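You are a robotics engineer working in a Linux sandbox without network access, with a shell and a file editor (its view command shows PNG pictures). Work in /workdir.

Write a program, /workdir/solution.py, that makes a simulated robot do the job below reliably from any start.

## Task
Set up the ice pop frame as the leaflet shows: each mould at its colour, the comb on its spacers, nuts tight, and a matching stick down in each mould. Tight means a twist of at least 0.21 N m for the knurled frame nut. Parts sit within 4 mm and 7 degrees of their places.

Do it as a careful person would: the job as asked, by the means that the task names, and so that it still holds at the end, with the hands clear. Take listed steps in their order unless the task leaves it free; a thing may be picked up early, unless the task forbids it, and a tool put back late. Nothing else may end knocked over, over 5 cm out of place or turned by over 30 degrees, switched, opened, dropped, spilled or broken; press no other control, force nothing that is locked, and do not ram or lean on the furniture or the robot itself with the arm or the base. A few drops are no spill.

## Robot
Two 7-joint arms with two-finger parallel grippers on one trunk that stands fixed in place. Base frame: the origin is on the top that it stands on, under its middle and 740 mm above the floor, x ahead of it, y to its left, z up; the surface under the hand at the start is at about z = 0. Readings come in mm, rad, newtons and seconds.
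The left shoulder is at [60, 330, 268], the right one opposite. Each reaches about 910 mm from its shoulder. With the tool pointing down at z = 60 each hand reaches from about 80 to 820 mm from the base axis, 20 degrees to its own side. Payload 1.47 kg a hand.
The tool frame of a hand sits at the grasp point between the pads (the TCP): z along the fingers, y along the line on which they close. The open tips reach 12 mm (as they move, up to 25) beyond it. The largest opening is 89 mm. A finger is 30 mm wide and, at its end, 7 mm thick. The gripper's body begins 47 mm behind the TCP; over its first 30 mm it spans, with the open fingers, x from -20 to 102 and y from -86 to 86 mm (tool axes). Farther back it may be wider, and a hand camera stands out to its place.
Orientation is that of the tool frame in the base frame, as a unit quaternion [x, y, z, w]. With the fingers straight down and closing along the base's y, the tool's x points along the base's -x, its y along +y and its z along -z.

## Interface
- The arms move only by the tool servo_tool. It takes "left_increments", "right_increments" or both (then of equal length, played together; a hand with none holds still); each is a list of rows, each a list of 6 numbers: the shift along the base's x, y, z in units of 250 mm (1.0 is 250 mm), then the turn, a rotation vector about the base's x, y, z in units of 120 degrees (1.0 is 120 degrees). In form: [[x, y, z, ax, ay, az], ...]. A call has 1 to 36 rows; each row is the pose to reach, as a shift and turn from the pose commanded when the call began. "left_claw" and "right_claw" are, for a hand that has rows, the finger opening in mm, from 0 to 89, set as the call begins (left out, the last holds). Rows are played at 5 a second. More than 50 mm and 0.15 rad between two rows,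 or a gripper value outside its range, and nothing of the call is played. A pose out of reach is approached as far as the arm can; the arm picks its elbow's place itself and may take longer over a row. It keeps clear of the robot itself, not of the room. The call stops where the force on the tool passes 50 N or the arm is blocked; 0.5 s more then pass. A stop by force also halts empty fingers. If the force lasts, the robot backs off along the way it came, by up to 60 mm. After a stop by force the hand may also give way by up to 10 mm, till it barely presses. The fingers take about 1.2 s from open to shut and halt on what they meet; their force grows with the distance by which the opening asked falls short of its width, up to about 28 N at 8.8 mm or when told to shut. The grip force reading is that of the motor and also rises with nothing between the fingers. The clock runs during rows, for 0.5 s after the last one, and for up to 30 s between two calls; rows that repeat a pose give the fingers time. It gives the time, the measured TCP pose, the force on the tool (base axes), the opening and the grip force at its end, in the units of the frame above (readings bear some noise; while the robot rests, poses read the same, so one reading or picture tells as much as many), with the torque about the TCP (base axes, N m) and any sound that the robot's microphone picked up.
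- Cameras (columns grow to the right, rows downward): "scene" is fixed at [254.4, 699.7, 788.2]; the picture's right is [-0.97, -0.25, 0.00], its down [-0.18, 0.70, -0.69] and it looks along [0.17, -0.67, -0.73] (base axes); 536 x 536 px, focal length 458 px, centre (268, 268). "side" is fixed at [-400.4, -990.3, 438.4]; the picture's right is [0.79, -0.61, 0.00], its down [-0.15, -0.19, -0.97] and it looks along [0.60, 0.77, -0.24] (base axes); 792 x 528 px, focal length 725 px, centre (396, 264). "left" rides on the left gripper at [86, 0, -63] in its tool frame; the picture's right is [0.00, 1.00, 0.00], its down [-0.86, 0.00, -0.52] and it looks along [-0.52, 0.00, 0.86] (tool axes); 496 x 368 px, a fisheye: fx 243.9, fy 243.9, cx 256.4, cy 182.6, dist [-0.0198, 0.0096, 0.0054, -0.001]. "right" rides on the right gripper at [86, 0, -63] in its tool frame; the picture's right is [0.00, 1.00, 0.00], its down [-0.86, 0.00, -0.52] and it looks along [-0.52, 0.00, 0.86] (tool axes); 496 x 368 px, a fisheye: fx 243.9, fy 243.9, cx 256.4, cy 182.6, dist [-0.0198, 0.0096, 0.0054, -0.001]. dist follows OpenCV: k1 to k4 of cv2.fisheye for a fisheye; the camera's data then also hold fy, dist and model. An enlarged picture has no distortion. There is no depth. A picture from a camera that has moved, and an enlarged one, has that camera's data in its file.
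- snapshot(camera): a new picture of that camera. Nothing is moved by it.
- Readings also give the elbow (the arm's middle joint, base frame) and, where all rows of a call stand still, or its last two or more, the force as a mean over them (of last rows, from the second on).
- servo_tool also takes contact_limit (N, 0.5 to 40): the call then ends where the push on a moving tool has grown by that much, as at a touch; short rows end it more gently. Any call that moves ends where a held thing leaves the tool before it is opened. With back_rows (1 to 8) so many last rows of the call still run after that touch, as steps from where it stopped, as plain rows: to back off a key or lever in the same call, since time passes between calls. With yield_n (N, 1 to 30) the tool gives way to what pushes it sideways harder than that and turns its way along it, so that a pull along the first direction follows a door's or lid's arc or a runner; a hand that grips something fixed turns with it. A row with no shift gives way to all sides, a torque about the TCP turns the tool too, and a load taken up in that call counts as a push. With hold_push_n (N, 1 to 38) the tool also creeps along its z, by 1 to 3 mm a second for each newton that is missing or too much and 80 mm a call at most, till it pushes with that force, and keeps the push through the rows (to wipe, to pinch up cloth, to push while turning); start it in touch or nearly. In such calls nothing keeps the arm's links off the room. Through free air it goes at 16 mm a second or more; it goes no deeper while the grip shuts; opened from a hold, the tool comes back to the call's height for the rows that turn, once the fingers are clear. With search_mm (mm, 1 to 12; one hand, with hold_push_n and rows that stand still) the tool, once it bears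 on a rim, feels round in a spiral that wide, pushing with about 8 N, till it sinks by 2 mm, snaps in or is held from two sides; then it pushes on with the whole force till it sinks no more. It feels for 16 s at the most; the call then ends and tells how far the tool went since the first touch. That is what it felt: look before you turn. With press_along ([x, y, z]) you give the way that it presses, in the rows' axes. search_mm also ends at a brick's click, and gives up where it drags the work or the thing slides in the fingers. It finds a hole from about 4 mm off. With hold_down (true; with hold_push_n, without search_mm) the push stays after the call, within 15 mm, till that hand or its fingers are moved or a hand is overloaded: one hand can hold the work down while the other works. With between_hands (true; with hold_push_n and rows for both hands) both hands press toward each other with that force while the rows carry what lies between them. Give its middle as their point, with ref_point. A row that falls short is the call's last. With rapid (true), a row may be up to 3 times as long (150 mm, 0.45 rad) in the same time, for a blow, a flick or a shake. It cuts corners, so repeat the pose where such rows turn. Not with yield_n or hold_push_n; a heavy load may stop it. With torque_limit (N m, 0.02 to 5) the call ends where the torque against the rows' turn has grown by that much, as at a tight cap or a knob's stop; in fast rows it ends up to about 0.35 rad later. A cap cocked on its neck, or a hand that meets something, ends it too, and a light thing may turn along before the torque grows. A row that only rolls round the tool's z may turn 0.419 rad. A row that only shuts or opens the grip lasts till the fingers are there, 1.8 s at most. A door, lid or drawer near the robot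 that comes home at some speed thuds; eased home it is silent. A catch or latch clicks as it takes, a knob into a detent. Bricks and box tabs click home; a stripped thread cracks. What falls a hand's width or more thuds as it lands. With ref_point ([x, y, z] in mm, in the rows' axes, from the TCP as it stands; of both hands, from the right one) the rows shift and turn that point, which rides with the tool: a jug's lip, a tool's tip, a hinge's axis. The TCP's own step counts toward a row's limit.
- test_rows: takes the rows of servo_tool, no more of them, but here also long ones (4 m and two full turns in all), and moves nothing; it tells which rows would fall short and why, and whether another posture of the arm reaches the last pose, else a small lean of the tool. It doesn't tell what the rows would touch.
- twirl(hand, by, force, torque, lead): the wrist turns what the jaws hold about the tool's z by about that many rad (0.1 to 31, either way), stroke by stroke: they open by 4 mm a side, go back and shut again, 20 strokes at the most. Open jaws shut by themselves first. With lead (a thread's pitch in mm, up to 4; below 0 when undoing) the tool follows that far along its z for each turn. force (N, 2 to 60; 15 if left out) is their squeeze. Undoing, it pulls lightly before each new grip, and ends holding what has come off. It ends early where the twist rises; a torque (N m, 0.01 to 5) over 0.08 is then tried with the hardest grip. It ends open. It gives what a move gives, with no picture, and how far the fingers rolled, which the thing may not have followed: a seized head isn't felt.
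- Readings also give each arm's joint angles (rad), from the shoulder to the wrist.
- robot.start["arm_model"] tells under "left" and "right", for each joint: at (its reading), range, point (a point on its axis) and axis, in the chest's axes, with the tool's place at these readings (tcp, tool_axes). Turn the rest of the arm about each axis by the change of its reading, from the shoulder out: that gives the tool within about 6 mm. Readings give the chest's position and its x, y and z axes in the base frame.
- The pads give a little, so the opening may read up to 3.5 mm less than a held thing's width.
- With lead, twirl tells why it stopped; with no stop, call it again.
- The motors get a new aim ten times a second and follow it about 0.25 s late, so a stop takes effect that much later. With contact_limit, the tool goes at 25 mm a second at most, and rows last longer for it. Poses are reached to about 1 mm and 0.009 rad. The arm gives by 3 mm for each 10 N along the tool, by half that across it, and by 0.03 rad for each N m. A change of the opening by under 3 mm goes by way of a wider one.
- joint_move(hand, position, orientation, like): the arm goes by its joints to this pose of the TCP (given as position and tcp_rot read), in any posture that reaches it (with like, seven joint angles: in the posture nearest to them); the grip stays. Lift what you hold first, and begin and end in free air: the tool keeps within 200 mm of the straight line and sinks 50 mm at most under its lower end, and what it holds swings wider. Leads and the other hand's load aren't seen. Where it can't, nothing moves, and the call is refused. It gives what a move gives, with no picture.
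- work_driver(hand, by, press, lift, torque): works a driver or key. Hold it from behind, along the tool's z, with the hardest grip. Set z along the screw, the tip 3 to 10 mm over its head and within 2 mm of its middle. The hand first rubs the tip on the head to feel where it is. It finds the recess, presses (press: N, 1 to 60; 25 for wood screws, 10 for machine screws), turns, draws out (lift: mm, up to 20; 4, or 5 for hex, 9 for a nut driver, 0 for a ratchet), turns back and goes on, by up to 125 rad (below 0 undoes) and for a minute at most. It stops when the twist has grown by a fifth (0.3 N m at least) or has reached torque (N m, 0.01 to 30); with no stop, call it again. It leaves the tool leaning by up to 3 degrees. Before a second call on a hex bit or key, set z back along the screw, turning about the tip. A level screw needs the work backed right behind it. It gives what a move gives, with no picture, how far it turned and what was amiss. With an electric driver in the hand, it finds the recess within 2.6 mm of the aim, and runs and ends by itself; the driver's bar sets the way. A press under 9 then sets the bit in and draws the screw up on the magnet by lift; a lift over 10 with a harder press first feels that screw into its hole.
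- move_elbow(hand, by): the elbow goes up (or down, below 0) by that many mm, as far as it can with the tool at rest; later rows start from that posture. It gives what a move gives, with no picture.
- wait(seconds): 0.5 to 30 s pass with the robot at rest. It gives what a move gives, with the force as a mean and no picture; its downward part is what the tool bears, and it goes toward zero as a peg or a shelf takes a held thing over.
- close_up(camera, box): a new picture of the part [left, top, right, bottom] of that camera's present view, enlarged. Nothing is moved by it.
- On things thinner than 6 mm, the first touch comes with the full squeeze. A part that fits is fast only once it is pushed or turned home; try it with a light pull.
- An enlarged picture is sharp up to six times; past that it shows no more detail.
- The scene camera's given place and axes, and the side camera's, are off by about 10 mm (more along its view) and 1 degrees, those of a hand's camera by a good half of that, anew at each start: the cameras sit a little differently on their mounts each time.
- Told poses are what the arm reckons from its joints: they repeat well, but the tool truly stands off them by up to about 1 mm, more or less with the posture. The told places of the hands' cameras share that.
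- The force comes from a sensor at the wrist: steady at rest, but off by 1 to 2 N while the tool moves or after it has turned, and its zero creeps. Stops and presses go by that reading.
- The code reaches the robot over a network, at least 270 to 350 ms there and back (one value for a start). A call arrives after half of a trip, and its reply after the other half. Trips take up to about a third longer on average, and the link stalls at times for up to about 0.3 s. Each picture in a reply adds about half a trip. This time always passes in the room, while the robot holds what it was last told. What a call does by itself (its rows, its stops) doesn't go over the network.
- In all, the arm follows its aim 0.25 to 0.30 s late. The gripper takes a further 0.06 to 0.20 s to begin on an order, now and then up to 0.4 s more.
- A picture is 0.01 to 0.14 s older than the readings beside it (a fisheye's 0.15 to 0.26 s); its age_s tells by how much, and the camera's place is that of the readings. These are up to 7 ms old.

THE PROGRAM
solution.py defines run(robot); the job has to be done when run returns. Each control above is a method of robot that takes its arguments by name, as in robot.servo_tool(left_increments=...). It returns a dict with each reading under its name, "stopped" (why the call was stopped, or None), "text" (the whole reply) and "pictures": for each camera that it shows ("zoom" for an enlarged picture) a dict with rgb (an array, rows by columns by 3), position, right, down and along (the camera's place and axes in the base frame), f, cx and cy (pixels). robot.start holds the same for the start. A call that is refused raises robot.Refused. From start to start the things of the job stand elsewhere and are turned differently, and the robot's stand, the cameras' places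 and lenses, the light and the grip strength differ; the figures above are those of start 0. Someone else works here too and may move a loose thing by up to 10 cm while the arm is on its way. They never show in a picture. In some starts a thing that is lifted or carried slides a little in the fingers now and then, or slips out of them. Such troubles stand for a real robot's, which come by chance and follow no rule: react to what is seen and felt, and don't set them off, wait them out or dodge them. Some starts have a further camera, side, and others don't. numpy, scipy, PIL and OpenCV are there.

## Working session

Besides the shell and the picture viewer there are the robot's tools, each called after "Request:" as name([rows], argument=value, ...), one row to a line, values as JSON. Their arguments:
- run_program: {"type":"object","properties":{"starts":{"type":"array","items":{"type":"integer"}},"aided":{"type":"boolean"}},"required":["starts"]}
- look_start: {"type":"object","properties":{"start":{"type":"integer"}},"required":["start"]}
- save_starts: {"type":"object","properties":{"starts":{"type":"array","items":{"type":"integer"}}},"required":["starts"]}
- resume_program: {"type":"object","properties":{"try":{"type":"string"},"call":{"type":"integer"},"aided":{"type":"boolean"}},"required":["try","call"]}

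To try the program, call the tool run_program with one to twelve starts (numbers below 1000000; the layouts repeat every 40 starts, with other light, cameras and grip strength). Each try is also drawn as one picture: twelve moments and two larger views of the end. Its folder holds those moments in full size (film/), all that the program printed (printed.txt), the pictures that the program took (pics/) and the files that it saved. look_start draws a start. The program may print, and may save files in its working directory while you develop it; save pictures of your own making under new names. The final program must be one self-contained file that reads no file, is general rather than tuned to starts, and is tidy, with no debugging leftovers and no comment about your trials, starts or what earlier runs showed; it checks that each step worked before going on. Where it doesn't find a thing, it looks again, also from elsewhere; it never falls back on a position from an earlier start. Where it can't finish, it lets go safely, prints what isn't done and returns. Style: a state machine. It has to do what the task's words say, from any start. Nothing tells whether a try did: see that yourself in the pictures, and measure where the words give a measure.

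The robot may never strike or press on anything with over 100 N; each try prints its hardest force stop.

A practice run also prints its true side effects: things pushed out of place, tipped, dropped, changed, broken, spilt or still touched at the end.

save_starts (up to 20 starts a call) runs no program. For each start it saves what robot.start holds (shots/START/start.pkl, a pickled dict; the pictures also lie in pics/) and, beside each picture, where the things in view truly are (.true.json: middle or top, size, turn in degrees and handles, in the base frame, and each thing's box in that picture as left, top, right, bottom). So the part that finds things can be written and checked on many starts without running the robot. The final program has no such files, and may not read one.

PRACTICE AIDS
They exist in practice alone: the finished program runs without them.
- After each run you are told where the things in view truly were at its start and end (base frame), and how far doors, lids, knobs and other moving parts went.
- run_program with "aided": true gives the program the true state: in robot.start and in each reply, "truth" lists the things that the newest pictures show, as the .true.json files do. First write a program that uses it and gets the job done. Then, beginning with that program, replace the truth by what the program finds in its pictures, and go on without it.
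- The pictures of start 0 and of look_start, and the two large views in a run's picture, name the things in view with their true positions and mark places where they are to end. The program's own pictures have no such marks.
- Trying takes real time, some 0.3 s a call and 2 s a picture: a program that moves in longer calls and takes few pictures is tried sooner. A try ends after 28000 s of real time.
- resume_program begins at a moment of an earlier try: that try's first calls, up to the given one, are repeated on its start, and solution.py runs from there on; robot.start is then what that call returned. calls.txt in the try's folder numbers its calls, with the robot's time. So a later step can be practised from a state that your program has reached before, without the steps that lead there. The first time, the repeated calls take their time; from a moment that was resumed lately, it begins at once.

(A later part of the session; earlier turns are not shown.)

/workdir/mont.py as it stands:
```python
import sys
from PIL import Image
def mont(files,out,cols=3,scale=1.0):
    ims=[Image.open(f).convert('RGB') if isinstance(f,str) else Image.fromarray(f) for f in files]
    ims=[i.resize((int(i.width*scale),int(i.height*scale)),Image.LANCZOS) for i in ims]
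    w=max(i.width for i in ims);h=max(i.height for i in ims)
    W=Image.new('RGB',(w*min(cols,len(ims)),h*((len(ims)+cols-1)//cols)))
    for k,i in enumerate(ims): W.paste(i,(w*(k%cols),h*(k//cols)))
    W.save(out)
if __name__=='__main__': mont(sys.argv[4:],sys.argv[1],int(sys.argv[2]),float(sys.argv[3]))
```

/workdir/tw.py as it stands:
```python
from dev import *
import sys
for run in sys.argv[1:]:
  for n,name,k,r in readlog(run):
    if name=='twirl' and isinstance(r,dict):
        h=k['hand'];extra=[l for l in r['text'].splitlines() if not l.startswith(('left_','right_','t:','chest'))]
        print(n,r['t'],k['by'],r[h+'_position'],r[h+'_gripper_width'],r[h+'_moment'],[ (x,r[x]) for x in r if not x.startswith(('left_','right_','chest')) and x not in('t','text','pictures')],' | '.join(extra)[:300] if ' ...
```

Request:
run_program(starts=[69,70,71,74,75,78,100,105,147,93,106,88])

```text
start 69: the program ran to its end; ended at 951 s after 419 calls; force stops 0; side effects: none; picture: runs/031_start69/film.png
truly, at the start (base frame, mm): ice pop frame middle [398.0, 178.0, 65.0], turned -87.0 degrees; orange pop mould middle [543.0, 430.0, 42.0], turned -46.0 degrees; pink pop mould middle [303.0, 417.0, 50.0], turned -91.0 degrees; green pop mould middle [313.0, 605.0, 42.0], turned 98.0 degrees; orange pop mould middle [304.0, 477.0, 50.0], turned -91.0 degrees; green pop mould middle [389.0, 415.0, 50.0], turned -91.0 degrees; pink pop mould middle [458.0, 638.0, 42.0], turned 31.0 degrees; orange pop stick middle [384.0, -207.0, 62.0], turned -100.0 degrees; pink pop stick middle [451.0, -170.0, 62.0], turned -100.0 degrees; green pop stick middle [443.0, -217.0, 62.0], turned -100.0 degrees; orange pop stick middle [459.0, -123.0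, 62.0], turned -100.0 degrees; green pop stick middle [400.0, -113.0, 62.0], turned -100.0 degrees; pink pop stick middle [392.0, -160.0, 62.0], turned -100.0 degrees; stick comb middle [292.0, 68.0, 6.0], turned -92.0 degrees; spacer middle [218.0, 488.0, 11.0], turned -68.0 degrees; spacer middle [204.0, 5.0, 11.0], turned -165.0 degrees
truly, at the end (base frame, mm): ice pop frame middle [398.0, 178.0, 65.0], turned -87.0 degrees; orange pop mould middle [400.0, 153.0, 52.0], turned -87.0 degrees; pink pop mould middle [405.0, 57.0, 52.0], turned -87.0 degrees; green pop mould middle [397.0, 202.0, 52.0], turned 93.0 degrees; orange pop mould middle [393.0, 297.0, 52.0], turned -87.0 degrees; green pop mould middle [402.0, 106.0, 52.0], turned -87.0 degrees; pink pop mould middle [395.0, 250.0, 52.0], turned 93.0 degrees; orange pop stick middle [400.0, 154.0, 96.0], turned -87.0 degrees; pink pop stick middle [405.0, 59.0, 96.0], turned -88.0 degrees; green pop stick middle [402.0, 107.0, 96.0], turned -87.0 degrees; orange pop stick middle [393.0, 298.0, 96.0], turned -87.0 degrees; green pop stick middle [398.0, 203.0, 96.0], turned -87.0 degrees; pink pop stick middle [396.0, 250.0, 96.0], turned -87.0 degrees; stick comb middle [399.0, 178.0, 108.0], turned -87.0 degrees; spacer middle [390.0, 348.0, 91.0], turned -124.0 degrees; spacer middle [408.0, 8.0, 91.0], turned -148.0 degrees
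The frame is set up.
t 950.1 calls 419

start 70: the program ran to its end; ended at 1015 s after 456 calls; force stops 0; side effects: none; picture: runs/031_start70/film.png
truly, at the start (base frame, mm): ice pop frame middle [376.0, 34.0, 65.0], turned -98.0 degrees; orange pop mould middle [403.0, 335.0, 50.0], turned -90.0 degrees; pink pop mould middle [317.0, 275.0, 50.0], turned -90.0 degrees; green pop mould middle [405.0, 510.0, 42.0], turned -68.0 degrees; orange pop mould middle [317.0, 335.0, 50.0], turned -90.0 degrees; green pop mould middle [508.0, 302.0, 42.0], turned -176.0 degrees; pink pop mould middle [553.0, 384.0, 42.0], turned -141.0 degrees; orange pop stick middle [368.0, -342.0, 62.0], turned -116.0 degrees; pink pop stick middle [443.0, -326.0, 62.0], turned -116.0 degrees; green pop stick middle [421.0, -369.0, 62.0], turned -116.0 degrees; orange pop stick middle [464.0, -283.0, 62.0], turned -116.0 degrees; green pop stick middle [410.0, -256.0, 62.0], turned -116.0 degrees; pink pop stick middle [389.0, -299.0, 62.0], turned -116.0 degrees; stick comb middle [248.0, 7.0, 6.0], turned -84.0 degrees; spacer middle [249.0, 299.0, 11.0], turned 163.0 degrees; spacer middle [135.0, -224.0, 11.0], turned -104.0 degrees
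truly, at the end (base frame, mm): ice pop frame middle [376.0, 34.0, 65.0], turned -98.0 degrees; orange pop mould middle [394.0, 152.0, 52.0], turned -98.0 degrees; pink pop mould middle [360.0, -86.0, 52.0], turned -98.0 degrees; green pop mould middle [380.0, 57.0, 52.0], turned 82.0 degrees; orange pop mould middle [374.0, 10.0, 52.0], turned -98.0 degrees; green pop mould middle [367.0, -38.0, 52.0], turned -98.0 degrees; pink pop mould middle [387.0, 104.0, 52.0], turned -98.0 degrees; orange pop stick middle [374.0, 10.0, 96.0], turned -98.0 degrees; pink pop stick middle [361.0, -84.0, 96.0], turned -98.0 degrees; green pop stick middle [367.0, -37.0, 96.0], turned -98.0 degrees; orange pop stick middle [395.0, 153.0, 96.0], turned -98.0 degrees; green pop stick middle [381.0, 59.0, 96.0], turned -98.0 degrees; pink pop stick middle [388.0, 106.0, 96.0], turned -98.0 degrees; stick comb middle [377.0, 34.0, 108.0], turned -98.0 degrees; spacer middle [400.0, 202.0, 91.0], turned 133.0 degrees; spacer middle [353.0, -135.0, 91.0], turned -71.0 degrees
Trouble in 'carry': the green mould slipped out of the fingers
The frame is set up.
t 1014.5 calls 456

start 71: the program ran to its end; ended at 1058 s after 468 calls; force stops 0; side effects: none; picture: runs/031_start71/film.png
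truly, at the start (base frame, mm): ice pop frame middle [289.0, 13.0, 65.0], turned -98.0 degrees; orange pop mould middle [448.0, 331.0, 42.0], turned 152.0 degrees; pink pop mould middle [200.0, 266.0, 50.0], turned -90.0 degrees; green pop mould middle [148.0, 494.0, 42.0], turned -14.0 degrees; orange pop mould middle [200.0, 326.0, 50.0], turned -90.0 degrees; green pop mould middle [286.0, 266.0, 50.0], turned -90.0 degrees; pink pop mould middle [437.0, 435.0, 42.0], turned 113.0 degrees; orange pop stick middle [244.0, -379.0, 62.0], turned -79.0 degrees; pink pop stick middle [293.0, -320.0, 62.0], turned -79.0 degrees; green pop stick middle [303.0, -367.0, 62.0], turned -79.0 degrees; orange pop stick middle [283.0, -273.0, 62.0], turned -79.0 degrees; green pop stick middle [225.0, -285.0, 62.0], turned -79.0 degrees; pink pop stick middle [234.0, -332.0, 62.0], turned -79.0 degrees; stick comb middle [171.0, -6.0, 6.0], turned -93.0 degrees; spacer middle [108.0, 219.0, 11.0], turned -90.0 degrees; spacer middle [69.0, -137.0, 11.0], turned -69.0 degrees
truly, at the end (base frame, mm): ice pop frame middle [289.0, 13.0, 65.0], turned -98.0 degrees; orange pop mould middle [306.0, 132.0, 52.0], turned 82.0 degrees; pink pop mould middle [273.0, -105.0, 52.0], turned -98.0 degrees; green pop mould middle [293.0, 37.0, 52.0], turned 82.0 degrees; orange pop mould middle [286.0, -11.0, 52.0], turned -98.0 degrees; green pop mould middle [279.0, -58.0, 52.0], turned -98.0 degrees; pink pop mould middle [300.0, 84.0, 52.0], turned 82.0 degrees; orange pop stick middle [287.0, -10.0, 96.0], turned -98.0 degrees; pink pop stick middle [300.0, 85.0, 96.0], turned -98.0 degrees; green pop stick middle [281.0, -58.0, 96.0], turned -98.0 degrees; orange pop stick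 middle [307.0, 132.0, 96.0], turned -98.0 degrees; green pop stick middle [294.0, 38.0, 96.0], turned -98.0 degrees; pink pop stick middle [274.0, -105.0, 96.0], turned -98.0 degrees; stick comb middle [290.0, 14.0, 108.0], turned -98.0 degrees; spacer middle [313.0, 182.0, 91.0], turned -131.0 degrees; spacer middle [265.0, -155.0, 91.0], turned -26.0 degrees
Trouble in 'carry': the left hand would fall short
The frame is set up.
t 1057.0 calls 468

start 74: the program ran to its end; ended at 954 s after 412 calls; force stops 0; side effects: none; picture: runs/031_start74/film.png
truly, at the start (base frame, mm): ice pop frame middle [374.0, -29.0, 65.0], turned -103.0 degrees; orange pop mould middle [616.0, 261.0, 42.0], turned -170.0 degrees; pink pop mould middle [338.0, 221.0, 50.0], turned -90.0 degrees; green pop mould middle [316.0, 417.0, 42.0], turned 95.0 degrees; orange pop mould middle [338.0, 281.0, 50.0], turned -90.0 degrees; green pop mould middle [424.0, 221.0, 50.0], turned -90.0 degrees; pink pop mould middle [529.0, 448.0, 42.0], turned -86.0 degrees; orange pop stick middle [421.0, -397.0, 62.0], turned -95.0 degrees; pink pop stick middle [485.0, -354.0, 62.0], turned -95.0 degrees; green pop stick middle [481.0, -402.0, 62.0], turned -95.0 degrees; orange pop stick middle [489.0, -306.0, 62.0], turned -95.0 degrees; green pop stick middle [429.0, -301.0, 62.0], turned -95.0 degrees; pink pop stick middle [425.0, -349.0, 62.0], turned -95.0 degrees; stick comb middle [208.0, 10.0, 6.0], turned 76.0 degrees; spacer middle [246.0, 254.0, 11.0], turned 170.0 degrees; spacer middle [250.0, -212.0, 11.0], turned -24.0 degrees
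truly, at the end (base frame, mm): ice pop frame middle [374.0, -29.0, 65.0], turned -103.0 degrees; orange pop mould middle [403.0, 87.0, 52.0], turned -103.0 degrees; pink pop mould middle [347.0, -146.0, 52.0], turned -104.0 degrees; green pop mould middle [380.0, -6.0, 52.0], turned 76.0 degrees; orange pop mould middle [369.0, -53.0, 52.0], turned -103.0 degrees; green pop mould middle [358.0, -100.0, 52.0], turned -103.0 degrees; pink pop mould middle [392.0, 41.0, 52.0], turned -103.0 degrees; orange pop stick middle [369.0, -52.0, 96.0], turned -104.0 degrees; pink pop stick middle [391.0, 40.0, 96.0], turned -104.0 degrees; green pop stick middle [357.0, -99.0, 96.0], turned -104.0 degrees; orange pop stick middle [403.0, 86.0, 96.0], turned -104.0 degrees; green pop stick middle [380.0, -6.0, 96.0], turned -103.0 degrees; pink pop stick middle [347.0, -146.0, 96.0], turned -104.0 degrees; stick comb middle [375.0, -30.0, 108.0], turned -104.0 degrees; spacer middle [415.0, 137.0, 91.0], turned 134.0 degrees; spacer middle [335.0, -194.0, 91.0], turned -7.0 degrees
The frame is set up.
t 953.5 calls 412

start 75: the program ran to its end; ended at 1093 s after 491 calls; force stops 0; side effects: none; picture: runs/031_start75/film.png
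truly, at the start (base frame, mm): ice pop frame middle [343.0, -42.0, 65.0], turned -87.0 degrees; orange pop mould middle [396.0, 270.0, 50.0], turned -96.0 degrees; pink pop mould middle [279.0, 193.0, 50.0], turned 70.0 degrees; green pop mould middle [230.0, 373.0, 42.0], turned 77.0 degrees; orange pop mould middle [310.0, 278.0, 50.0], turned -96.0 degrees; green pop mould middle [390.0, 210.0, 50.0], turned -96.0 degrees; pink pop mould middle [535.0, 402.0, 42.0], turned -1.0 degrees; orange pop stick middle [241.0, -398.0, 62.0], turned -111.0 degrees; pink pop stick middle [314.0, -374.0, 62.0], turned -111.0 degrees; green pop stick middle [297.0, -419.0, 62.0], turned -111.0 degrees; orange pop stick middle [331.0, -329.0, 62.0], turned -111.0 degrees; green pop stick middle [275.0, -308.0, 62.0], turned -111.0 degrees; pink pop stick middle [258.0, -353.0, 62.0], turned -111.0 degrees; stick comb middle [224.0, -55.0, 6.0], turned -97.0 degrees; spacer middle [204.0, 161.0, 11.0], turned 148.0 degrees; spacer middle [154.0, -144.0, 11.0], turned -26.0 degrees
truly, at the end (base frame, mm): ice pop frame middle [342.0, -41.0, 65.0], turned -87.0 degrees; orange pop mould middle [344.0, -65.0, 52.0], turned -87.0 degrees; pink pop mould middle [350.0, -161.0, 52.0], turned 93.0 degrees; green pop mould middle [342.0, -18.0, 52.0], turned 93.0 degrees; orange pop mould middle [336.0, 79.0, 52.0], turned -87.0 degrees; green pop mould middle [348.0, -114.0, 52.0], turned -87.0 degrees; pink pop mould middle [340.0, 30.0, 52.0], turned -86.0 degrees; orange pop stick middle [345.0, -66.0, 96.0], turned -87.0 degrees; pink pop stick middle [351.0, -162.0, 96.0], turned -86.0 degrees; green pop stick middle [348.0, -114.0, 96.0], turned -86.0 degrees; orange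 pop stick middle [337.0, 77.0, 96.0], turned -86.0 degrees; green pop stick middle [342.0, -18.0, 96.0], turned -86.0 degrees; pink pop stick middle [339.0, 30.0, 96.0], turned -87.0 degrees; stick comb middle [344.0, -42.0, 108.0], turned -87.0 degrees; spacer middle [333.0, 129.0, 91.0], turned 127.0 degrees; spacer middle [353.0, -211.0, 91.0], turned -66.0 degrees
Trouble in 'grip': the yellow nut isn't between the fingers
Trouble in 'carry': the left hand would fall short
The frame is set up.
t 1091.9 calls 491

start 78: the program ran to its end; ended at 957 s after 417 calls; force stops 0; side effects: none; picture: runs/031_start78/film.png
truly, at the start (base frame, mm): ice pop frame middle [360.0, -14.0, 65.0], turned -86.0 degrees; orange pop mould middle [544.0, 339.0, 42.0], turned -69.0 degrees; pink pop mould middle [317.0, 225.0, 50.0], turned -90.0 degrees; green pop mould middle [272.0, 485.0, 42.0], turned -152.0 degrees; orange pop mould middle [269.0, 297.0, 42.0], turned -1.0 degrees; green pop mould middle [403.0, 225.0, 50.0], turned -90.0 degrees; pink pop mould middle [544.0, 414.0, 42.0], turned -132.0 degrees; orange pop stick middle [341.0, -396.0, 62.0], turned -62.0 degrees; pink pop stick middle [371.0, -325.0, 62.0], turned -62.0 degrees; green pop stick middle [394.0, -368.0, 62.0], turned -62.0 degrees; orange pop stick middle [349.0, -283.0, 62.0], turned -62.0 degrees; green pop stick middle [296.0, -311.0, 62.0], turned -62.0 degrees; pink pop stick middle [318.0, -353.0, 62.0], turned -62.0 degrees; stick comb middle [215.0, -23.0, 6.0], turned -74.0 degrees; spacer middle [117.0, 150.0, 11.0], turned -54.0 degrees; spacer middle [40.0, -131.0, 11.0], turned -95.0 degrees
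truly, at the end (base frame, mm): ice pop frame middle [360.0, -14.0, 65.0], turned -86.0 degrees; orange pop mould middle [352.0, 106.0, 52.0], turned -86.0 degrees; pink pop mould middle [370.0, -133.0, 52.0], turned -86.0 degrees; green pop mould middle [359.0, 10.0, 52.0], turned 94.0 degrees; orange pop mould middle [363.0, -38.0, 52.0], turned -86.0 degrees; green pop mould middle [367.0, -86.0, 52.0], turned -86.0 degrees; pink pop mould middle [356.0, 58.0, 52.0], turned -86.0 degrees; orange pop stick middle [363.0, -37.0, 96.0], turned -85.0 degrees; pink pop stick middle [355.0, 58.0, 96.0], turned -86.0 degrees; green pop stick middle [366.0, -85.0, 96.0], turned -86.0 degrees; orange pop stick middle [351.0, 107.0, 96.0], turned -85.0 degrees; green pop stick middle [359.0, 11.0, 96.0], turned -85.0 degrees; pink pop stick middle [371.0, -133.0, 96.0], turned -86.0 degrees; stick comb middle [361.0, -13.0, 108.0], turned -85.0 degrees; spacer middle [348.0, 156.0, 91.0], turned -99.0 degrees; spacer middle [374.0, -183.0, 91.0], turned -111.0 degrees
The frame is set up.
t 956.1 calls 417

start 100: the program ran to its end; ended at 1237 s after 506 calls; force stops 0; side effects: none; picture: runs/031_start100/film.png
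truly, at the start (base frame, mm): ice pop frame middle [392.0, 84.0, 65.0], turned -84.0 degrees; orange pop mould middle [403.0, 385.0, 50.0], turned -90.0 degrees; pink pop mould middle [317.0, 325.0, 50.0], turned -90.0 degrees; green pop mould middle [255.0, 557.0, 42.0], turned -5.0 degrees; orange pop mould middle [317.0, 385.0, 50.0], turned -90.0 degrees; green pop mould middle [533.0, 286.0, 42.0], turned 50.0 degrees; pink pop mould middle [416.0, 536.0, 42.0], turned -83.0 degrees; orange pop stick middle [220.0, -295.0, 62.0], turned -91.0 degrees; pink pop stick middle [281.0, -248.0, 62.0], turned -91.0 degrees; green pop stick middle [280.0, -296.0, 62.0], turned -91.0 degrees; orange pop stick middle [282.0, -200.0, 62.0], turned -91.0 degrees; green pop stick middle [222.0, -199.0, 62.0], turned -91.0 degrees; pink pop stick middle [221.0, -247.0, 62.0], turned -91.0 degrees; stick comb middle [257.0, 36.0, 6.0], turned -79.0 degrees; spacer middle [168.0, 223.0, 11.0], turned 4.0 degrees; spacer middle [158.0, -74.0, 11.0], turned 82.0 degrees
truly, at the end (base frame, mm): ice pop frame middle [392.0, 84.0, 65.0], turned -84.0 degrees; orange pop mould middle [395.0, 60.0, 52.0], turned -84.0 degrees; pink pop mould middle [405.0, -36.0, 52.0], turned -84.0 degrees; green pop mould middle [390.0, 108.0, 52.0], turned 96.0 degrees; orange pop mould middle [380.0, 203.0, 52.0], turned -84.0 degrees; green pop mould middle [400.0, 12.0, 52.0], turned 96.0 degrees; pink pop mould middle [385.0, 156.0, 52.0], turned -84.0 degrees; orange pop stick middle [395.0, 60.0, 96.0], turned -84.0 degrees; pink pop stick middle [406.0, -35.0, 96.0], turned -84.0 degrees; green pop stick middle [401.0, 12.0, 96.0], turned -84.0 degrees; orange pop stick middle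 [380.0, 203.0, 96.0], turned -84.0 degrees; green pop stick middle [390.0, 108.0, 96.0], turned -85.0 degrees; pink pop stick middle [385.0, 155.0, 96.0], turned -84.0 degrees; stick comb middle [393.0, 84.0, 108.0], turned -84.0 degrees; spacer middle [375.0, 253.0, 91.0], turned -33.0 degrees; spacer middle [410.0, -85.0, 91.0], turned 78.0 degrees
Trouble in 'approach': the yellow nut isn't where it was
Trouble in 'check': no camera can get a view of it
The frame is set up.
t 1236.8 calls 506

start 105: the program ran to its end; ended at 980 s after 418 calls; force stops 0; side effects: none; picture: runs/031_start105/film.png
truly, at the start (base frame, mm): ice pop frame middle [391.0, 133.0, 65.0], turned -144.0 degrees; orange pop mould middle [644.0, 323.0, 50.0], turned -143.0 degrees; pink pop mould middle [544.0, 355.0, 50.0], turned -143.0 degrees; green pop mould middle [627.0, 589.0, 42.0], turned 165.0 degrees; orange pop mould middle [592.0, 391.0, 50.0], turned -143.0 degrees; green pop mould middle [596.0, 286.0, 50.0], turned -143.0 degrees; pink pop mould middle [743.0, 449.0, 42.0], turned -138.0 degrees; orange pop stick middle [135.0, -156.0, 62.0], turned -121.0 degrees; pink pop stick middle [211.0, -146.0, 62.0], turned -121.0 degrees; green pop stick middle [186.0, -187.0, 62.0], turned -121.0 degrees; orange pop stick middle [236.0, -105.0, 62.0], turned -121.0 degrees; green pop stick middle [185.0, -74.0, 62.0], turned -121.0 degrees; pink pop stick middle [160.0, -115.0, 62.0], turned -121.0 degrees; stick comb middle [285.0, 235.0, 6.0], turned 53.0 degrees; spacer middle [314.0, 426.0, 11.0], turned 173.0 degrees; spacer middle [103.0, 176.0, 11.0], turned -136.0 degrees
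truly, at the end (base frame, mm): ice pop frame middle [391.0, 133.0, 65.0], turned -144.0 degrees; orange pop mould middle [488.0, 203.0, 52.0], turned -144.0 degrees; pink pop mould middle [294.0, 61.0, 52.0], turned -144.0 degrees; green pop mould middle [411.0, 147.0, 52.0], turned -144.0 degrees; orange pop mould middle [371.0, 118.0, 52.0], turned -144.0 degrees; green pop mould middle [332.0, 90.0, 52.0], turned -144.0 degrees; pink pop mould middle [450.0, 175.0, 52.0], turned -144.0 degrees; orange pop stick middle [371.0, 119.0, 96.0], turned -145.0 degrees; pink pop stick middle [449.0, 174.0, 96.0], turned -144.0 degrees; green pop stick middle [332.0, 91.0, 96.0], turned -144.0 degrees; orange pop stick middle [488.0, 203.0, 96.0], turned -144.0 degrees; green pop stick middle [410.0, 146.0, 96.0], turned -144.0 degrees; pink pop stick middle [293.0, 62.0, 96.0], turned -144.0 degrees; stick comb middle [391.0, 132.0, 108.0], turned -144.0 degrees; spacer middle [529.0, 232.0, 91.0], turned 129.0 degrees; spacer middle [254.0, 33.0, 91.0], turned -129.0 degrees
The frame is set up.
t 979.4 calls 418

start 147: the program ran to its end; ended at 1155 s after 484 calls; force stops 0; side effects: none; picture: runs/031_start147/film.png
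truly, at the start (base frame, mm): ice pop frame middle [304.0, -38.0, 65.0], turned -96.0 degrees; orange pop mould middle [353.0, 285.0, 50.0], turned -90.0 degrees; pink pop mould middle [267.0, 225.0, 50.0], turned -90.0 degrees; green pop mould middle [226.0, 439.0, 42.0], turned 92.0 degrees; orange pop mould middle [182.0, 273.0, 13.0], turned 12.0 degrees; green pop mould middle [353.0, 225.0, 50.0], turned -90.0 degrees; pink pop mould middle [432.0, 276.0, 42.0], turned -151.0 degrees; orange pop stick middle [324.0, -434.0, 62.0], turned -65.0 degrees; pink pop stick middle [359.0, -365.0, 62.0], turned -65.0 degrees; green pop stick middle [379.0, -409.0, 62.0], turned -65.0 degrees; orange pop stick middle [339.0, -322.0, 62.0], turned -65.0 degrees; green pop stick middle [284.0, -347.0, 62.0], turned -65.0 degrees; pink pop stick middle [304.0, -390.0, 62.0], turned -65.0 degrees; stick comb middle [164.0, -23.0, 6.0], turned -98.0 degrees; spacer middle [28.0, 128.0, 11.0], turned 100.0 degrees; spacer middle [67.0, -230.0, 11.0], turned -161.0 degrees
truly, at the end (base frame, mm): ice pop frame middle [304.0, -38.0, 65.0], turned -96.0 degrees; orange pop mould middle [318.0, 81.0, 52.0], turned -96.0 degrees; pink pop mould middle [292.0, -156.0, 52.0], turned -96.0 degrees; green pop mould middle [307.0, -14.0, 52.0], turned 84.0 degrees; orange pop mould middle [302.0, -61.0, 52.0], turned 84.0 degrees; green pop mould middle [297.0, -110.0, 52.0], turned -96.0 degrees; pink pop mould middle [313.0, 33.0, 52.0], turned -96.0 degrees; orange pop stick middle [302.0, -61.0, 96.0], turned -96.0 degrees; pink pop stick middle [312.0, 34.0, 96.0], turned -96.0 degrees; green pop stick middle [297.0, -109.0, 96.0], turned -96.0 degrees; orange pop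 stick middle [317.0, 83.0, 96.0], turned -96.0 degrees; green pop stick middle [307.0, -13.0, 96.0], turned -96.0 degrees; pink pop stick middle [292.0, -156.0, 96.0], turned -96.0 degrees; stick comb middle [305.0, -37.0, 108.0], turned -96.0 degrees; spacer middle [322.0, 131.0, 91.0], turned 48.0 degrees; spacer middle [287.0, -207.0, 91.0], turned -148.0 degrees
Trouble in 'check': the pink stick isn't where it was put
The frame is set up.
t 1154.7 calls 484

start 93: the program ran to its end; ended at 947 s after 416 calls; force stops 0; side effects: none; picture: runs/031_start93/film.png
truly, at the start (base frame, mm): ice pop frame middle [365.0, 163.0, 65.0], turned -86.0 degrees; orange pop mould middle [523.0, 480.0, 42.0], turned -134.0 degrees; pink pop mould middle [317.0, 425.0, 50.0], turned -90.0 degrees; green pop mould middle [317.0, 545.0, 50.0], turned -90.0 degrees; orange pop mould middle [317.0, 485.0, 50.0], turned -90.0 degrees; green pop mould middle [386.0, 396.0, 50.0], turned -87.0 degrees; pink pop mould middle [571.0, 578.0, 42.0], turned 23.0 degrees; orange pop stick middle [431.0, -210.0, 62.0], turned -57.0 degrees; pink pop stick middle [456.0, -138.0, 62.0], turned -57.0 degrees; green pop stick middle [481.0, -178.0, 62.0], turned -57.0 degrees; orange pop stick middle [430.0, -97.0, 62.0], turned -57.0 degrees; green pop stick middle [379.0, -130.0, 62.0], turned -57.0 degrees; pink pop stick middle [405.0, -170.0, 62.0], turned -57.0 degrees; stick comb middle [237.0, 135.0, 6.0], turned -87.0 degrees; spacer middle [173.0, 279.0, 11.0], turned -104.0 degrees; spacer middle [118.0, -34.0, 11.0], turned -103.0 degrees
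truly, at the end (base frame, mm): ice pop frame middle [365.0, 163.0, 65.0], turned -85.0 degrees; orange pop mould middle [368.0, 139.0, 52.0], turned -86.0 degrees; pink pop mould middle [375.0, 43.0, 52.0], turned -85.0 degrees; green pop mould middle [364.0, 186.0, 52.0], turned -85.0 degrees; orange pop mould middle [357.0, 282.0, 52.0], turned -85.0 degrees; green pop mould middle [372.0, 92.0, 52.0], turned -86.0 degrees; pink pop mould middle [360.0, 235.0, 52.0], turned 95.0 degrees; orange pop stick middle [368.0, 138.0, 96.0], turned -86.0 degrees; pink pop stick middle [359.0, 234.0, 96.0], turned -85.0 degrees; green pop stick middle [372.0, 91.0, 96.0], turned -85.0 degrees; orange pop stick middle [356.0, 281.0, 96.0], turned -85.0 degrees; green pop stick middle [364.0, 186.0, 96.0], turned -85.0 degrees; pink pop stick middle [376.0, 42.0, 96.0], turned -85.0 degrees; stick comb middle [366.0, 162.0, 108.0], turned -85.0 degrees; spacer middle [353.0, 333.0, 91.0], turned -131.0 degrees; spacer middle [380.0, -6.0, 91.0], turned -102.0 degrees
The frame is set up.
t 946.7 calls 416

start 106: the program ran to its end; ended at 1028 s after 447 calls; force stops 0; side effects: none; picture: runs/031_start106/film.png
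truly, at the start (base frame, mm): ice pop frame middle [335.0, -33.0, 65.0], turned -90.0 degrees; orange pop mould middle [427.0, 312.0, 50.0], turned 89.0 degrees; pink pop mould middle [317.0, 225.0, 50.0], turned -90.0 degrees; green pop mould middle [317.0, 345.0, 50.0], turned -90.0 degrees; orange pop mould middle [317.0, 285.0, 50.0], turned -90.0 degrees; green pop mould middle [517.0, 218.0, 42.0], turned 95.0 degrees; pink pop mould middle [353.0, 477.0, 42.0], turned 156.0 degrees; orange pop stick middle [402.0, -392.0, 62.0], turned -85.0 degrees; pink pop stick middle [458.0, -339.0, 62.0], turned -85.0 degrees; green pop stick middle [462.0, -387.0, 62.0], turned -85.0 degrees; orange pop stick middle [454.0, -291.0, 62.0], turned -85.0 degrees; green pop stick middle [394.0, -296.0, 62.0], turned -85.0 degrees; pink pop stick middle [398.0, -344.0, 62.0], turned -85.0 degrees; stick comb middle [205.0, -10.0, 6.0], turned -86.0 degrees; spacer middle [184.0, 222.0, 11.0], turned -153.0 degrees; spacer middle [337.0, -325.0, 11.0], turned 73.0 degrees
truly, at the end (base frame, mm): ice pop frame middle [335.0, -33.0, 65.0], turned -90.0 degrees; orange pop mould middle [336.0, 86.0, 52.0], turned 91.0 degrees; pink pop mould middle [336.0, -154.0, 52.0], turned -90.0 degrees; green pop mould middle [336.0, -10.0, 52.0], turned -90.0 degrees; orange pop mould middle [336.0, -58.0, 52.0], turned -90.0 degrees; green pop mould middle [337.0, -106.0, 52.0], turned 90.0 degrees; pink pop mould middle [336.0, 39.0, 52.0], turned 90.0 degrees; orange pop stick middle [335.0, -57.0, 96.0], turned -90.0 degrees; pink pop stick middle [335.0, 39.0, 96.0], turned -90.0 degrees; green pop stick middle [335.0, -105.0, 96.0], turned -90.0 degrees; orange pop stick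 middle [336.0, 87.0, 96.0], turned -90.0 degrees; green pop stick middle [335.0, -9.0, 96.0], turned -90.0 degrees; pink pop stick middle [337.0, -153.0, 96.0], turned -90.0 degrees; stick comb middle [335.0, -33.0, 108.0], turned -90.0 degrees; spacer middle [335.0, 137.0, 91.0], turned -175.0 degrees; spacer middle [337.0, -203.0, 91.0], turned 53.0 degrees
Trouble in 'approach': the yellow nut isn't where it was
The frame is set up.
t 1027.2 calls 447

start 88: the program ran to its end; ended at 1070 s after 380 calls; force stops 0; side effects: none; picture: runs/031_start88/film.png
truly, at the start (base frame, mm): ice pop frame middle [324.0, -23.0, 65.0], turned -78.0 degrees; orange pop mould middle [555.0, 270.0, 42.0], turned -113.0 degrees; pink pop mould middle [317.0, 225.0, 50.0], turned -90.0 degrees; green pop mould middle [378.0, 453.0, 42.0], turned -47.0 degrees; orange pop mould middle [317.0, 285.0, 50.0], turned -90.0 degrees; green pop mould middle [403.0, 225.0, 50.0], turned -90.0 degrees; pink pop mould middle [562.0, 361.0, 42.0], turned 13.0 degrees; orange pop stick middle [297.0, -401.0, 62.0], turned -116.0 degrees; pink pop stick middle [372.0, -384.0, 62.0], turned -116.0 degrees; green pop stick middle [351.0, -427.0, 62.0], turned -116.0 degrees; orange pop stick middle [393.0, -341.0, 62.0], turned -116.0 degrees; green pop stick middle [339.0, -314.0, 62.0], turned -116.0 degrees; pink pop stick middle [318.0, -358.0, 62.0], turned -116.0 degrees; stick comb middle [151.0, 49.0, 6.0], turned -84.0 degrees; spacer middle [220.0, 223.0, 11.0], turned -50.0 degrees; spacer middle [200.0, -306.0, 11.0], turned 135.0 degrees
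truly, at the end (base frame, mm): ice pop frame middle [324.0, -23.0, 65.0], turned -78.0 degrees; orange pop mould middle [331.0, -46.0, 52.0], turned -78.0 degrees; pink pop mould middle [351.0, -139.0, 52.0], turned -78.0 degrees; green pop mould middle [320.0, 0.0, 52.0], turned -77.0 degrees; orange pop mould middle [299.0, 94.0, 52.0], turned -78.0 degrees; green pop mould middle [341.0, -94.0, 52.0], turned -78.0 degrees; pink pop mould middle [310.0, 47.0, 52.0], turned -77.0 degrees; orange pop stick middle [297.0, -401.0, 62.0], turned -116.0 degrees; pink pop stick middle [372.0, -384.0, 62.0], turned -116.0 degrees; green pop stick middle [351.0, -427.0, 62.0], turned -116.0 degrees; orange pop stick middle [393.0, -341.0, 62.0], turned -116.0 degrees; green pop stick middle [339.0, -314.0, 62.0], turned -116.0 degrees; pink pop stick middle [318.0, -358.0, 62.0], turned -116.0 degrees; stick comb middle [325.0, -22.0, 108.0], turned -78.0 degrees; spacer middle [289.0, 144.0, 91.0], turned -34.0 degrees; spacer middle [362.0, -189.0, 91.0], turned 101.0 degrees
Trouble in 'approach': the yellow nut isn't where it was
Trouble in 'choose': the yellow nut can't be gripped as it seems to lie
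Trouble in 'choose': the yellow nut can't be gripped as it seems to lie
Trouble in 'choose': the yellow nut can't be gripped as it seems to lie
Not done: yellow nut at +170 mm, orange stick at -120 mm, orange stick at +24 mm, pink stick at -72 
t 1068.8 calls 380
```

```bash
cd /workdir && cat tr.sh; grep -n -A400 "== yellow" runs/031_start88/notes.txt | cut -c1-170 | head -70; python3 tw.py runs/031_start88 2>&1 | tail -5
```

```text
#!/bin/bash
# tr.sh run pattern before after
grep -m1 -B$3 -A$4 "$2" runs/$1/notes.txt | cut -c1-170
75:222   395 == yellow nut (227.0 308.1 0.0|0.0 0.0 162.1) right w28/42 p10 r0 cost 3.2 -> yellow nut at -170 mm cpu 1.1
76-227   403     refit yellow nut [1.4 -0.0 0.0|-0.0 -0.0 -0.0] 0.83
77-229   408   grip 26.1 [-0.1  0.2  0. ]
78-243   433     load [-0.2 0.6 -0.3|-0.1 -0.6 -0.0] 0.83 239
79-243   433     frame True [0.2 0.2 -0.2|-0.0 -0.0 -0.1] 0.96 281
80-244   438   lower [0.3 0.0 0.0|-0.1 -0.0 -0.3] [-0.6 -0.6  0.4] [ 0.03 -0.05 -0.01]
81-247   441     frame True [-0.1 -0.3 -0.2|-0.0 -0.0 0.0] 0.84 205
82-247   441     refit yellow nut [-1.3 0.0 1.8|-0.1 0.6 -2.6] 0.94
83:247   441 == yellow nut (289.2 142.9 121.1|-0.0 -0.0 -170.6) right w28/42 p0 r0 cost 0.3 -> yellow nut at -170 mm cpu 0.4
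84-251   444     refit yellow nut [0.2 -0.2 0.0|-0.0 -0.0 0.0] 0.85
85-252   448   grip 42.0 [-0.3  0.   0. ]
86-253   513   tighten [0.0 -0.2 4.0|-0.0 -0.0 0.0] [-0.3  0.3 -0.2] [-0.04 -0.03  0.  ]
87-256   516     frame True [-0.3 -0.1 0.1|-0.0 -0.0 -0.0] 0.93 90
88-256   516     refit yellow nut [-0.5 -1.6 2.1|-0.2 0.6 1.1] 0.95
89:256   516 == yellow nut (289.1 142.7 117.2|-0.0 -0.0 -169.6) left w28/42 p0 r0 cost 1.7 -> yellow nut at -170 mm cpu 0.3
90-265   534     refit yellow nut [-1.5 1.4 0.0|-0.0 0.0 -0.0] 0.73
91-266   537   grip 42.0 [-0.1  0.2  0.1]
92-267   610 stopped twirl the twist at the wrist rose to the torque asked for
93-267   610   tighten [-1.5 1.3 3.5|0.0 0.0 -0.0] [-0.3 -0.3  0. ] [ 0.04 -0.04  0.01]
94-270   614     frame True [0.1 2.1 -0.3|-0.0 -0.0 0.0] 1.00 91
95-270   614     refit yellow nut [-0.2 -1.3 1.7|-0.1 0.4 -2.2] 0.98
96:270   614 == yellow nut (64.1 -217.5 0.0|-0.0 -0.0 -118.3) left w28/42 p-20 r0 cost 8.1 -> yellow nut at +170 mm cpu 0.3
97-277   628     refit yellow nut [-8.3 -9.9 -0.0|0.0 0.0 0.0] 0.10
98-277   628 TROUBLE approach the yellow nut isn't where it was
99-291   655     frame True [-0.7 -0.9 0.2|0.0 -0.0 -0.1] 0.68 386
100-291   655   recover cpu 1.1
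101-291   655 TROUBLE choose the yellow nut can't be gripped as it seems to lie
102-300   693     frame True [-0.4 -0.7 0.2|0.0 0.0 -0.0] 0.94 1414
103-300   693   recover cpu 1.1
104-300   693 TROUBLE choose the yellow nut can't be gripped as it seems to lie
105-308   731     frame True [0.1 0.2 -0.2|0.0 -0.0 0.1] 0.93 1226
106-308   731   recover cpu 1.2
107-308   731 TROUBLE choose the yellow nut can't be gripped as it seems to lie
108-316   770     frame True [-0.0 -0.2 0.1|0.0 0.0 -0.1] 0.94 1421
109-316   770   recover cpu 1.1
110-316   770 TROUBLE choose the yellow nut can't be gripped as it seems to lie
111-324   807     frame True [-0.0 0.2 -0.1|0.0 -0.0 0.0] 0.94 1225
112-324   807   recover cpu 1.1
113-324   807 TROUBLE choose the yellow nut can't be gripped as it seems to lie
114-332   845     frame True [0.1 -0.3 0.1|0.0 0.0 -0.1] 0.94 1423
115-332   845   recover cpu 1.1
116-332   845 TROUBLE choose the yellow nut can't be gripped as it seems to lie
117-340   882     frame True [-0.2 0.1 -0.1|0.0 -0.0 0.1] 0.93 1224
118-340   882   recover cpu 1.2
119-340   882 TROUBLE choose the yellow nut can't be gripped as it seems to lie
120-348   919     frame True [0.3 0.0 0.2|0.0 0.0 -0.0] 0.95 1422
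121-348   919   recover cpu 1.1
122-348   919 TROUBLE choose the yellow nut can't be gripped as it seems to lie
123-356   956     frame True [-0.3 0.1 -0.1|0.0 -0.0 0.0] 0.94 1225
124-356   956   recover cpu 1.1
125-356   956 TROUBLE choose the yellow nut can't be gripped as it seems to lie
126-364   992     frame True [0.3 -0.1 0.2|0.0 0.0 -0.0] 0.94 1422
127-364   992   recover cpu 1.2
128-364   992 TROUBLE choose the yellow nut can't be gripped as it seems to lie
129-372  1032     frame True [-0.1 -0.0 -0.2|0.0 -0.0 0.0] 0.94 1223
130-372  1032   recover cpu 1.1
131-372  1032 TROUBLE choose the yellow nut can't be gripped as it seems to lie
132-380  1069     frame True [0.1 -0.2 0.1|0.0 0.0 -0.1] 0.94 1422
133-380  1069   recover cpu 1.0
134-380  1069 TROUBLE choose the yellow nut can't be gripped as it seems to lie
135-380  1069   give_up cpu 0.0
253 513.2 23.03834612632515 [288.6, 142.9, 146.8] 42.0 [-0.04, -0.03, 0.0] [('stopped', None), ('fingers rolled', 19.897), ('strokes', 7)] 
267 610.2 23.03834612632515 [288.6, 143.8, 144.1] 39.9 [0.04, -0.04, 0.01] [('stopped', 'the twist at the wrist rose to the torque asked for'), ('fingers rolled', 18.064), ('strokes', 8)] 
```

View /workdir/runs/031_start88/film.png

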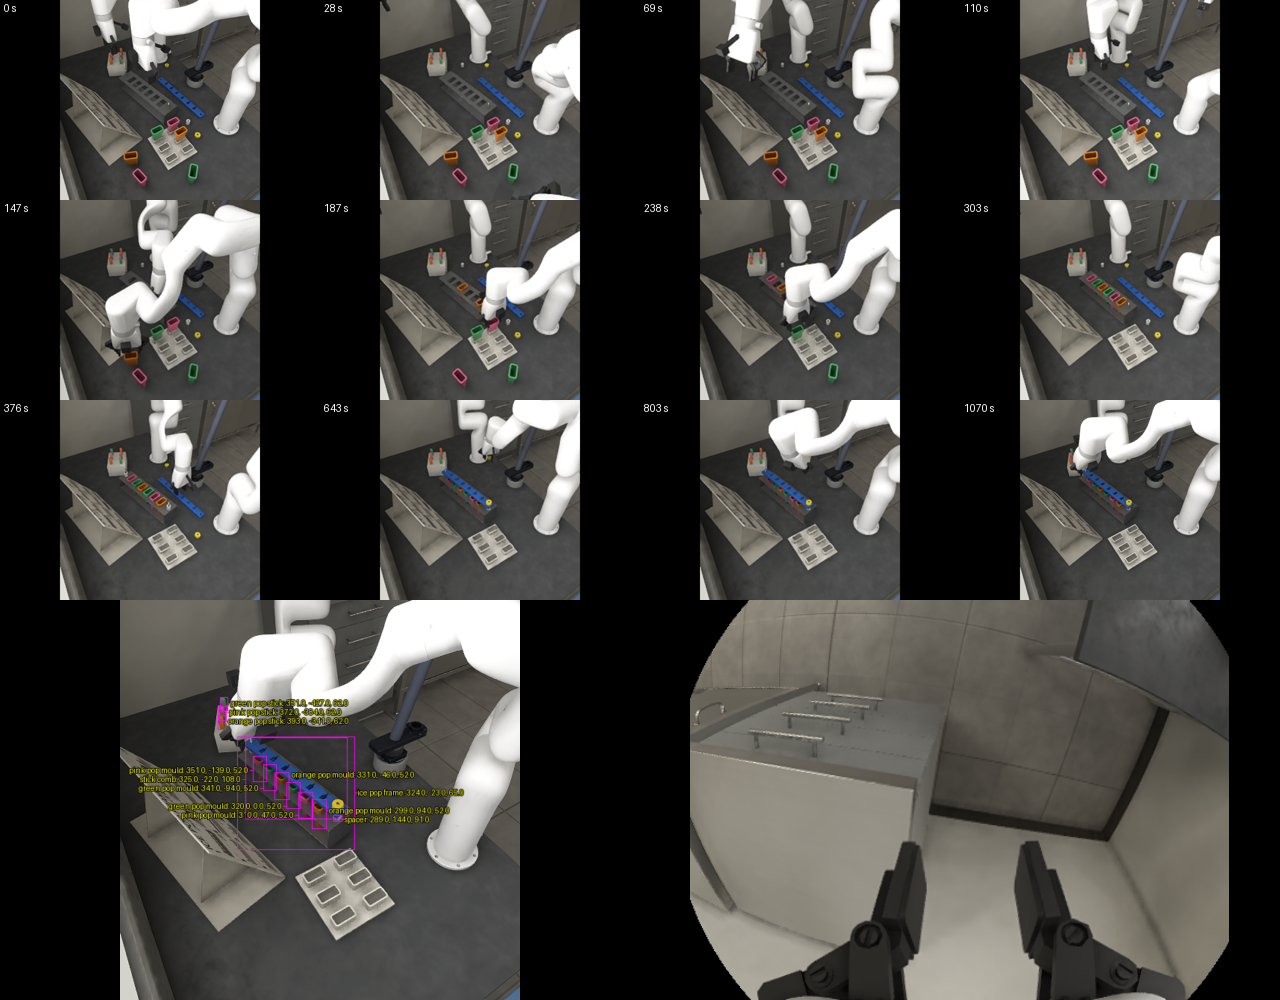

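```bash
cd /workdir && cat dev.py | head -80; cat ov.py; ls runs/031_start88/pics | sed -n 1,400p | awk -F_ '$1>=275 && $1<=292' | tr '\n' ' '
```

```text
import numpy as np,cv2,pickle,glob
from mont import mont
def load(*parts):
    g={}
    for f in sorted(glob.glob('/workdir/src/*.py')):
        if (not parts and not f.split('/')[-1].startswith('z')) or f.split('/')[-1][0] in parts: exec(compile(open(f).read(),f,'exec'),g)
    return g
def overlay(g,view,bodies,others=(),up=2,crop=None,reach=3):
    im=cv2.resize(np.uint8(np.clip(view.rgb,0,255)),None,fx=up,fy=up,interpolation=cv2.INTER_CUBIC);allp=[]
    for b in bodies:
        t=g['Trace'](view,b,others,reach)
        if not len(t.index): continue
        o,c=t.edges();allp.append(t.pixels)
        for p,oo,cc in zip(t.pixels,o,c):
            cv2.circle(im,tuple(np.int32(((p+.5)*up-.5)*16)),14,(0,255,0) if cc>0 and abs(oo)<1.2 else (255,0,0),-1,cv2.LINE_AA,4)
    if crop and allp:
        P=np.vstack(allp)*up;c=(P.min(0)+P.max(0))/2;r=np.ptp(P,axis=0).max()/2*1.2+8
        im=cv2.warpAffine(im,np.array([[1,0,r-c[0]],[0,1,r-c[1]]])*crop/(2*r),(crop,crop))
    return im
def show(T): 
    from scipy.spatial.transform import Rotation
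    return '(%.1f %.1f %.1f | %.2f %.2f %.2f)'%(*T[:3,3],*Rotation.from_matrix(T[:3,:3]).as_euler('xyz',degrees=True))
def pinhole(P,f=230):
    K=np.array([[P['f'],0,P['cx']-.5],[0,P['f'],P['cy']-.5],[0,0,1]]);N=np.array([[f,0,247.5],[0,f,199.5],[0,0,1.]])
    return dict(P,rgb=cv2.fisheye.undistortImage(P['rgb'],K,np.array(P['dist'],float),Knew=N,new_size=(496,400)),f=f,cx=248,cy=200)
def readlog(run):
    from PIL import Image
    out=[];f=open(f'{run}/log.pkl','rb')
    while True:
        try: n,name,k,r=pickle.load(f)
        except Exception: break
        out.append((n,name,k,r))
    return out
_zoom={}
def withrgb(run,n,r):
    from PIL import Image
    if run not in _zoom: _zoom[run]=dict(zip([e[0] for e in readlog(run) if e[1]=='close_up' and not isinstance(e[3],str)],sorted(int(f.split('/')[-1].split('_')[0]) for f in glob.glob(f'{run}/pics/*_zoom.png'))))
    n=_zoom[run].get(n,n)
    return dict(r,pictures={c:dict(p,rgb=np.array(Image.open(f'{run}/pics/{n:03d}_{c}.png').convert('RGB'))) for c,p in r.get('pictures',{}).items()})
def views_of(g,run,upto=10**9,frm=0):
    L=readlog(run)
    class Stub:
        class Refused(Exception): pass
        start=withrgb(run,0,L[0][3])
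        def close_up(s,**k): return s.next
    r=Stub();c=g['Cell'](r);V=[]
    for n,name,k,rep in L[1:]:
        if n>upto: break
        if isinstance(rep,str): continue
        if name=='close_up':
            if n<frm: continue
            r.next=withrgb(run,n,rep);a=c.arms[k['camera']=='right'];v=a.picture();v.n=n;v.arm=a;v.tool=a.pose;v.opening=a.opening;V.append(v)
        else: c.readings.update(rep)
    return c,V
def truth_error(g,s,p):
    from lay import things
    name={'mould':'pop mould','stick':'pop stick','comb':'comb','spacer':'spacer','nut':'nut'}[p.kind.name]
    T=[t for t in things(s%40) if name in t['name'] and (p.colour in t['name'] or p.colour in('white','blue'))]
    if not T: return '%s %s t%.0f'%(p.kind.name,p.middle.round(),g['tilt_of'](p.pose)*57.3),0
    t=min(T,key=lambda t:np.linalg.norm(t['centre']-p.middle));d=p.middle-t['centre'];dy=(g['heading'](p.pose[:3,0])*57.3-t['yaw']+90)%180-90 if not p.kind.is_round and t['tilt']<30 else 0;dt=g['tilt_of'](p.pose)*57.3-t['tilt']
    return '%s %s d%s y%.0f t%.0f/%.0f'%(p,np.int32(t['centre']),d.round(1),dy,dt+t['tilt'],t['tilt']),max(np.linalg.norm(d),abs(dy)/(6 if p.kind.name=='stick' else 2),abs(dt)/2)
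def states(run):
    out=[];f=open(f'{run}/states.pkl','rb')
    while True:
        try: out.append(pickle.load(f))
        except Exception: return out
def restore(g,c,st):
    K={k.shape:k for k,_,_ in g['PARTS']};c.things=[]
    for name,col,pose,rest,seat in st[2]:
        sh=g[name]
        if sh in K: b=g['Part'](K[sh],col,pose);b.at_rest=rest;b.seat=seat or None
        else: b=g['Body'](sh,pose,col)
        if name=='TABLE': c.table=b
        else: c.things.append(b)
        if name=='FRAME': c.frame=b
    for a,m in zip(c.arms,st[3]): a.mount.pose=m
    return None if st[4] is None else c.things[st[4]]
def at(g,run,n,before=False,frm=None):
    S=states(run);st=[s for s in S if s[0]>=n];st=st[0] if st and not before else [s for s in S if s[0]<n][-1]
    c,V=views_of(g,run,n,n if frm is None else frm);p=restore(g,c,st);return c,V,p
from dev import *
import sys
g=load();run=sys.argv[1];ims=[]
for a in sys.argv[3:]:
    n=int(a.rstrip('br'));c,V,p=at(g,run,n,'b' in a)
    ims.append(overlay(g,V[0],[] if 'r' in a else c.things+[b for b in V[0].robot_bodies if b.shape is g['FINGER']],c.things))
mont(ims,'v/a.png',int(2/float(sys.argv[2])),float(sys.argv[2]))
278_zoom.json 278_zoom.png 279_zoom.json 279_zoom.png 283_zoom.json 283_zoom.png 288_zoom.json 288_zoom.png 
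```

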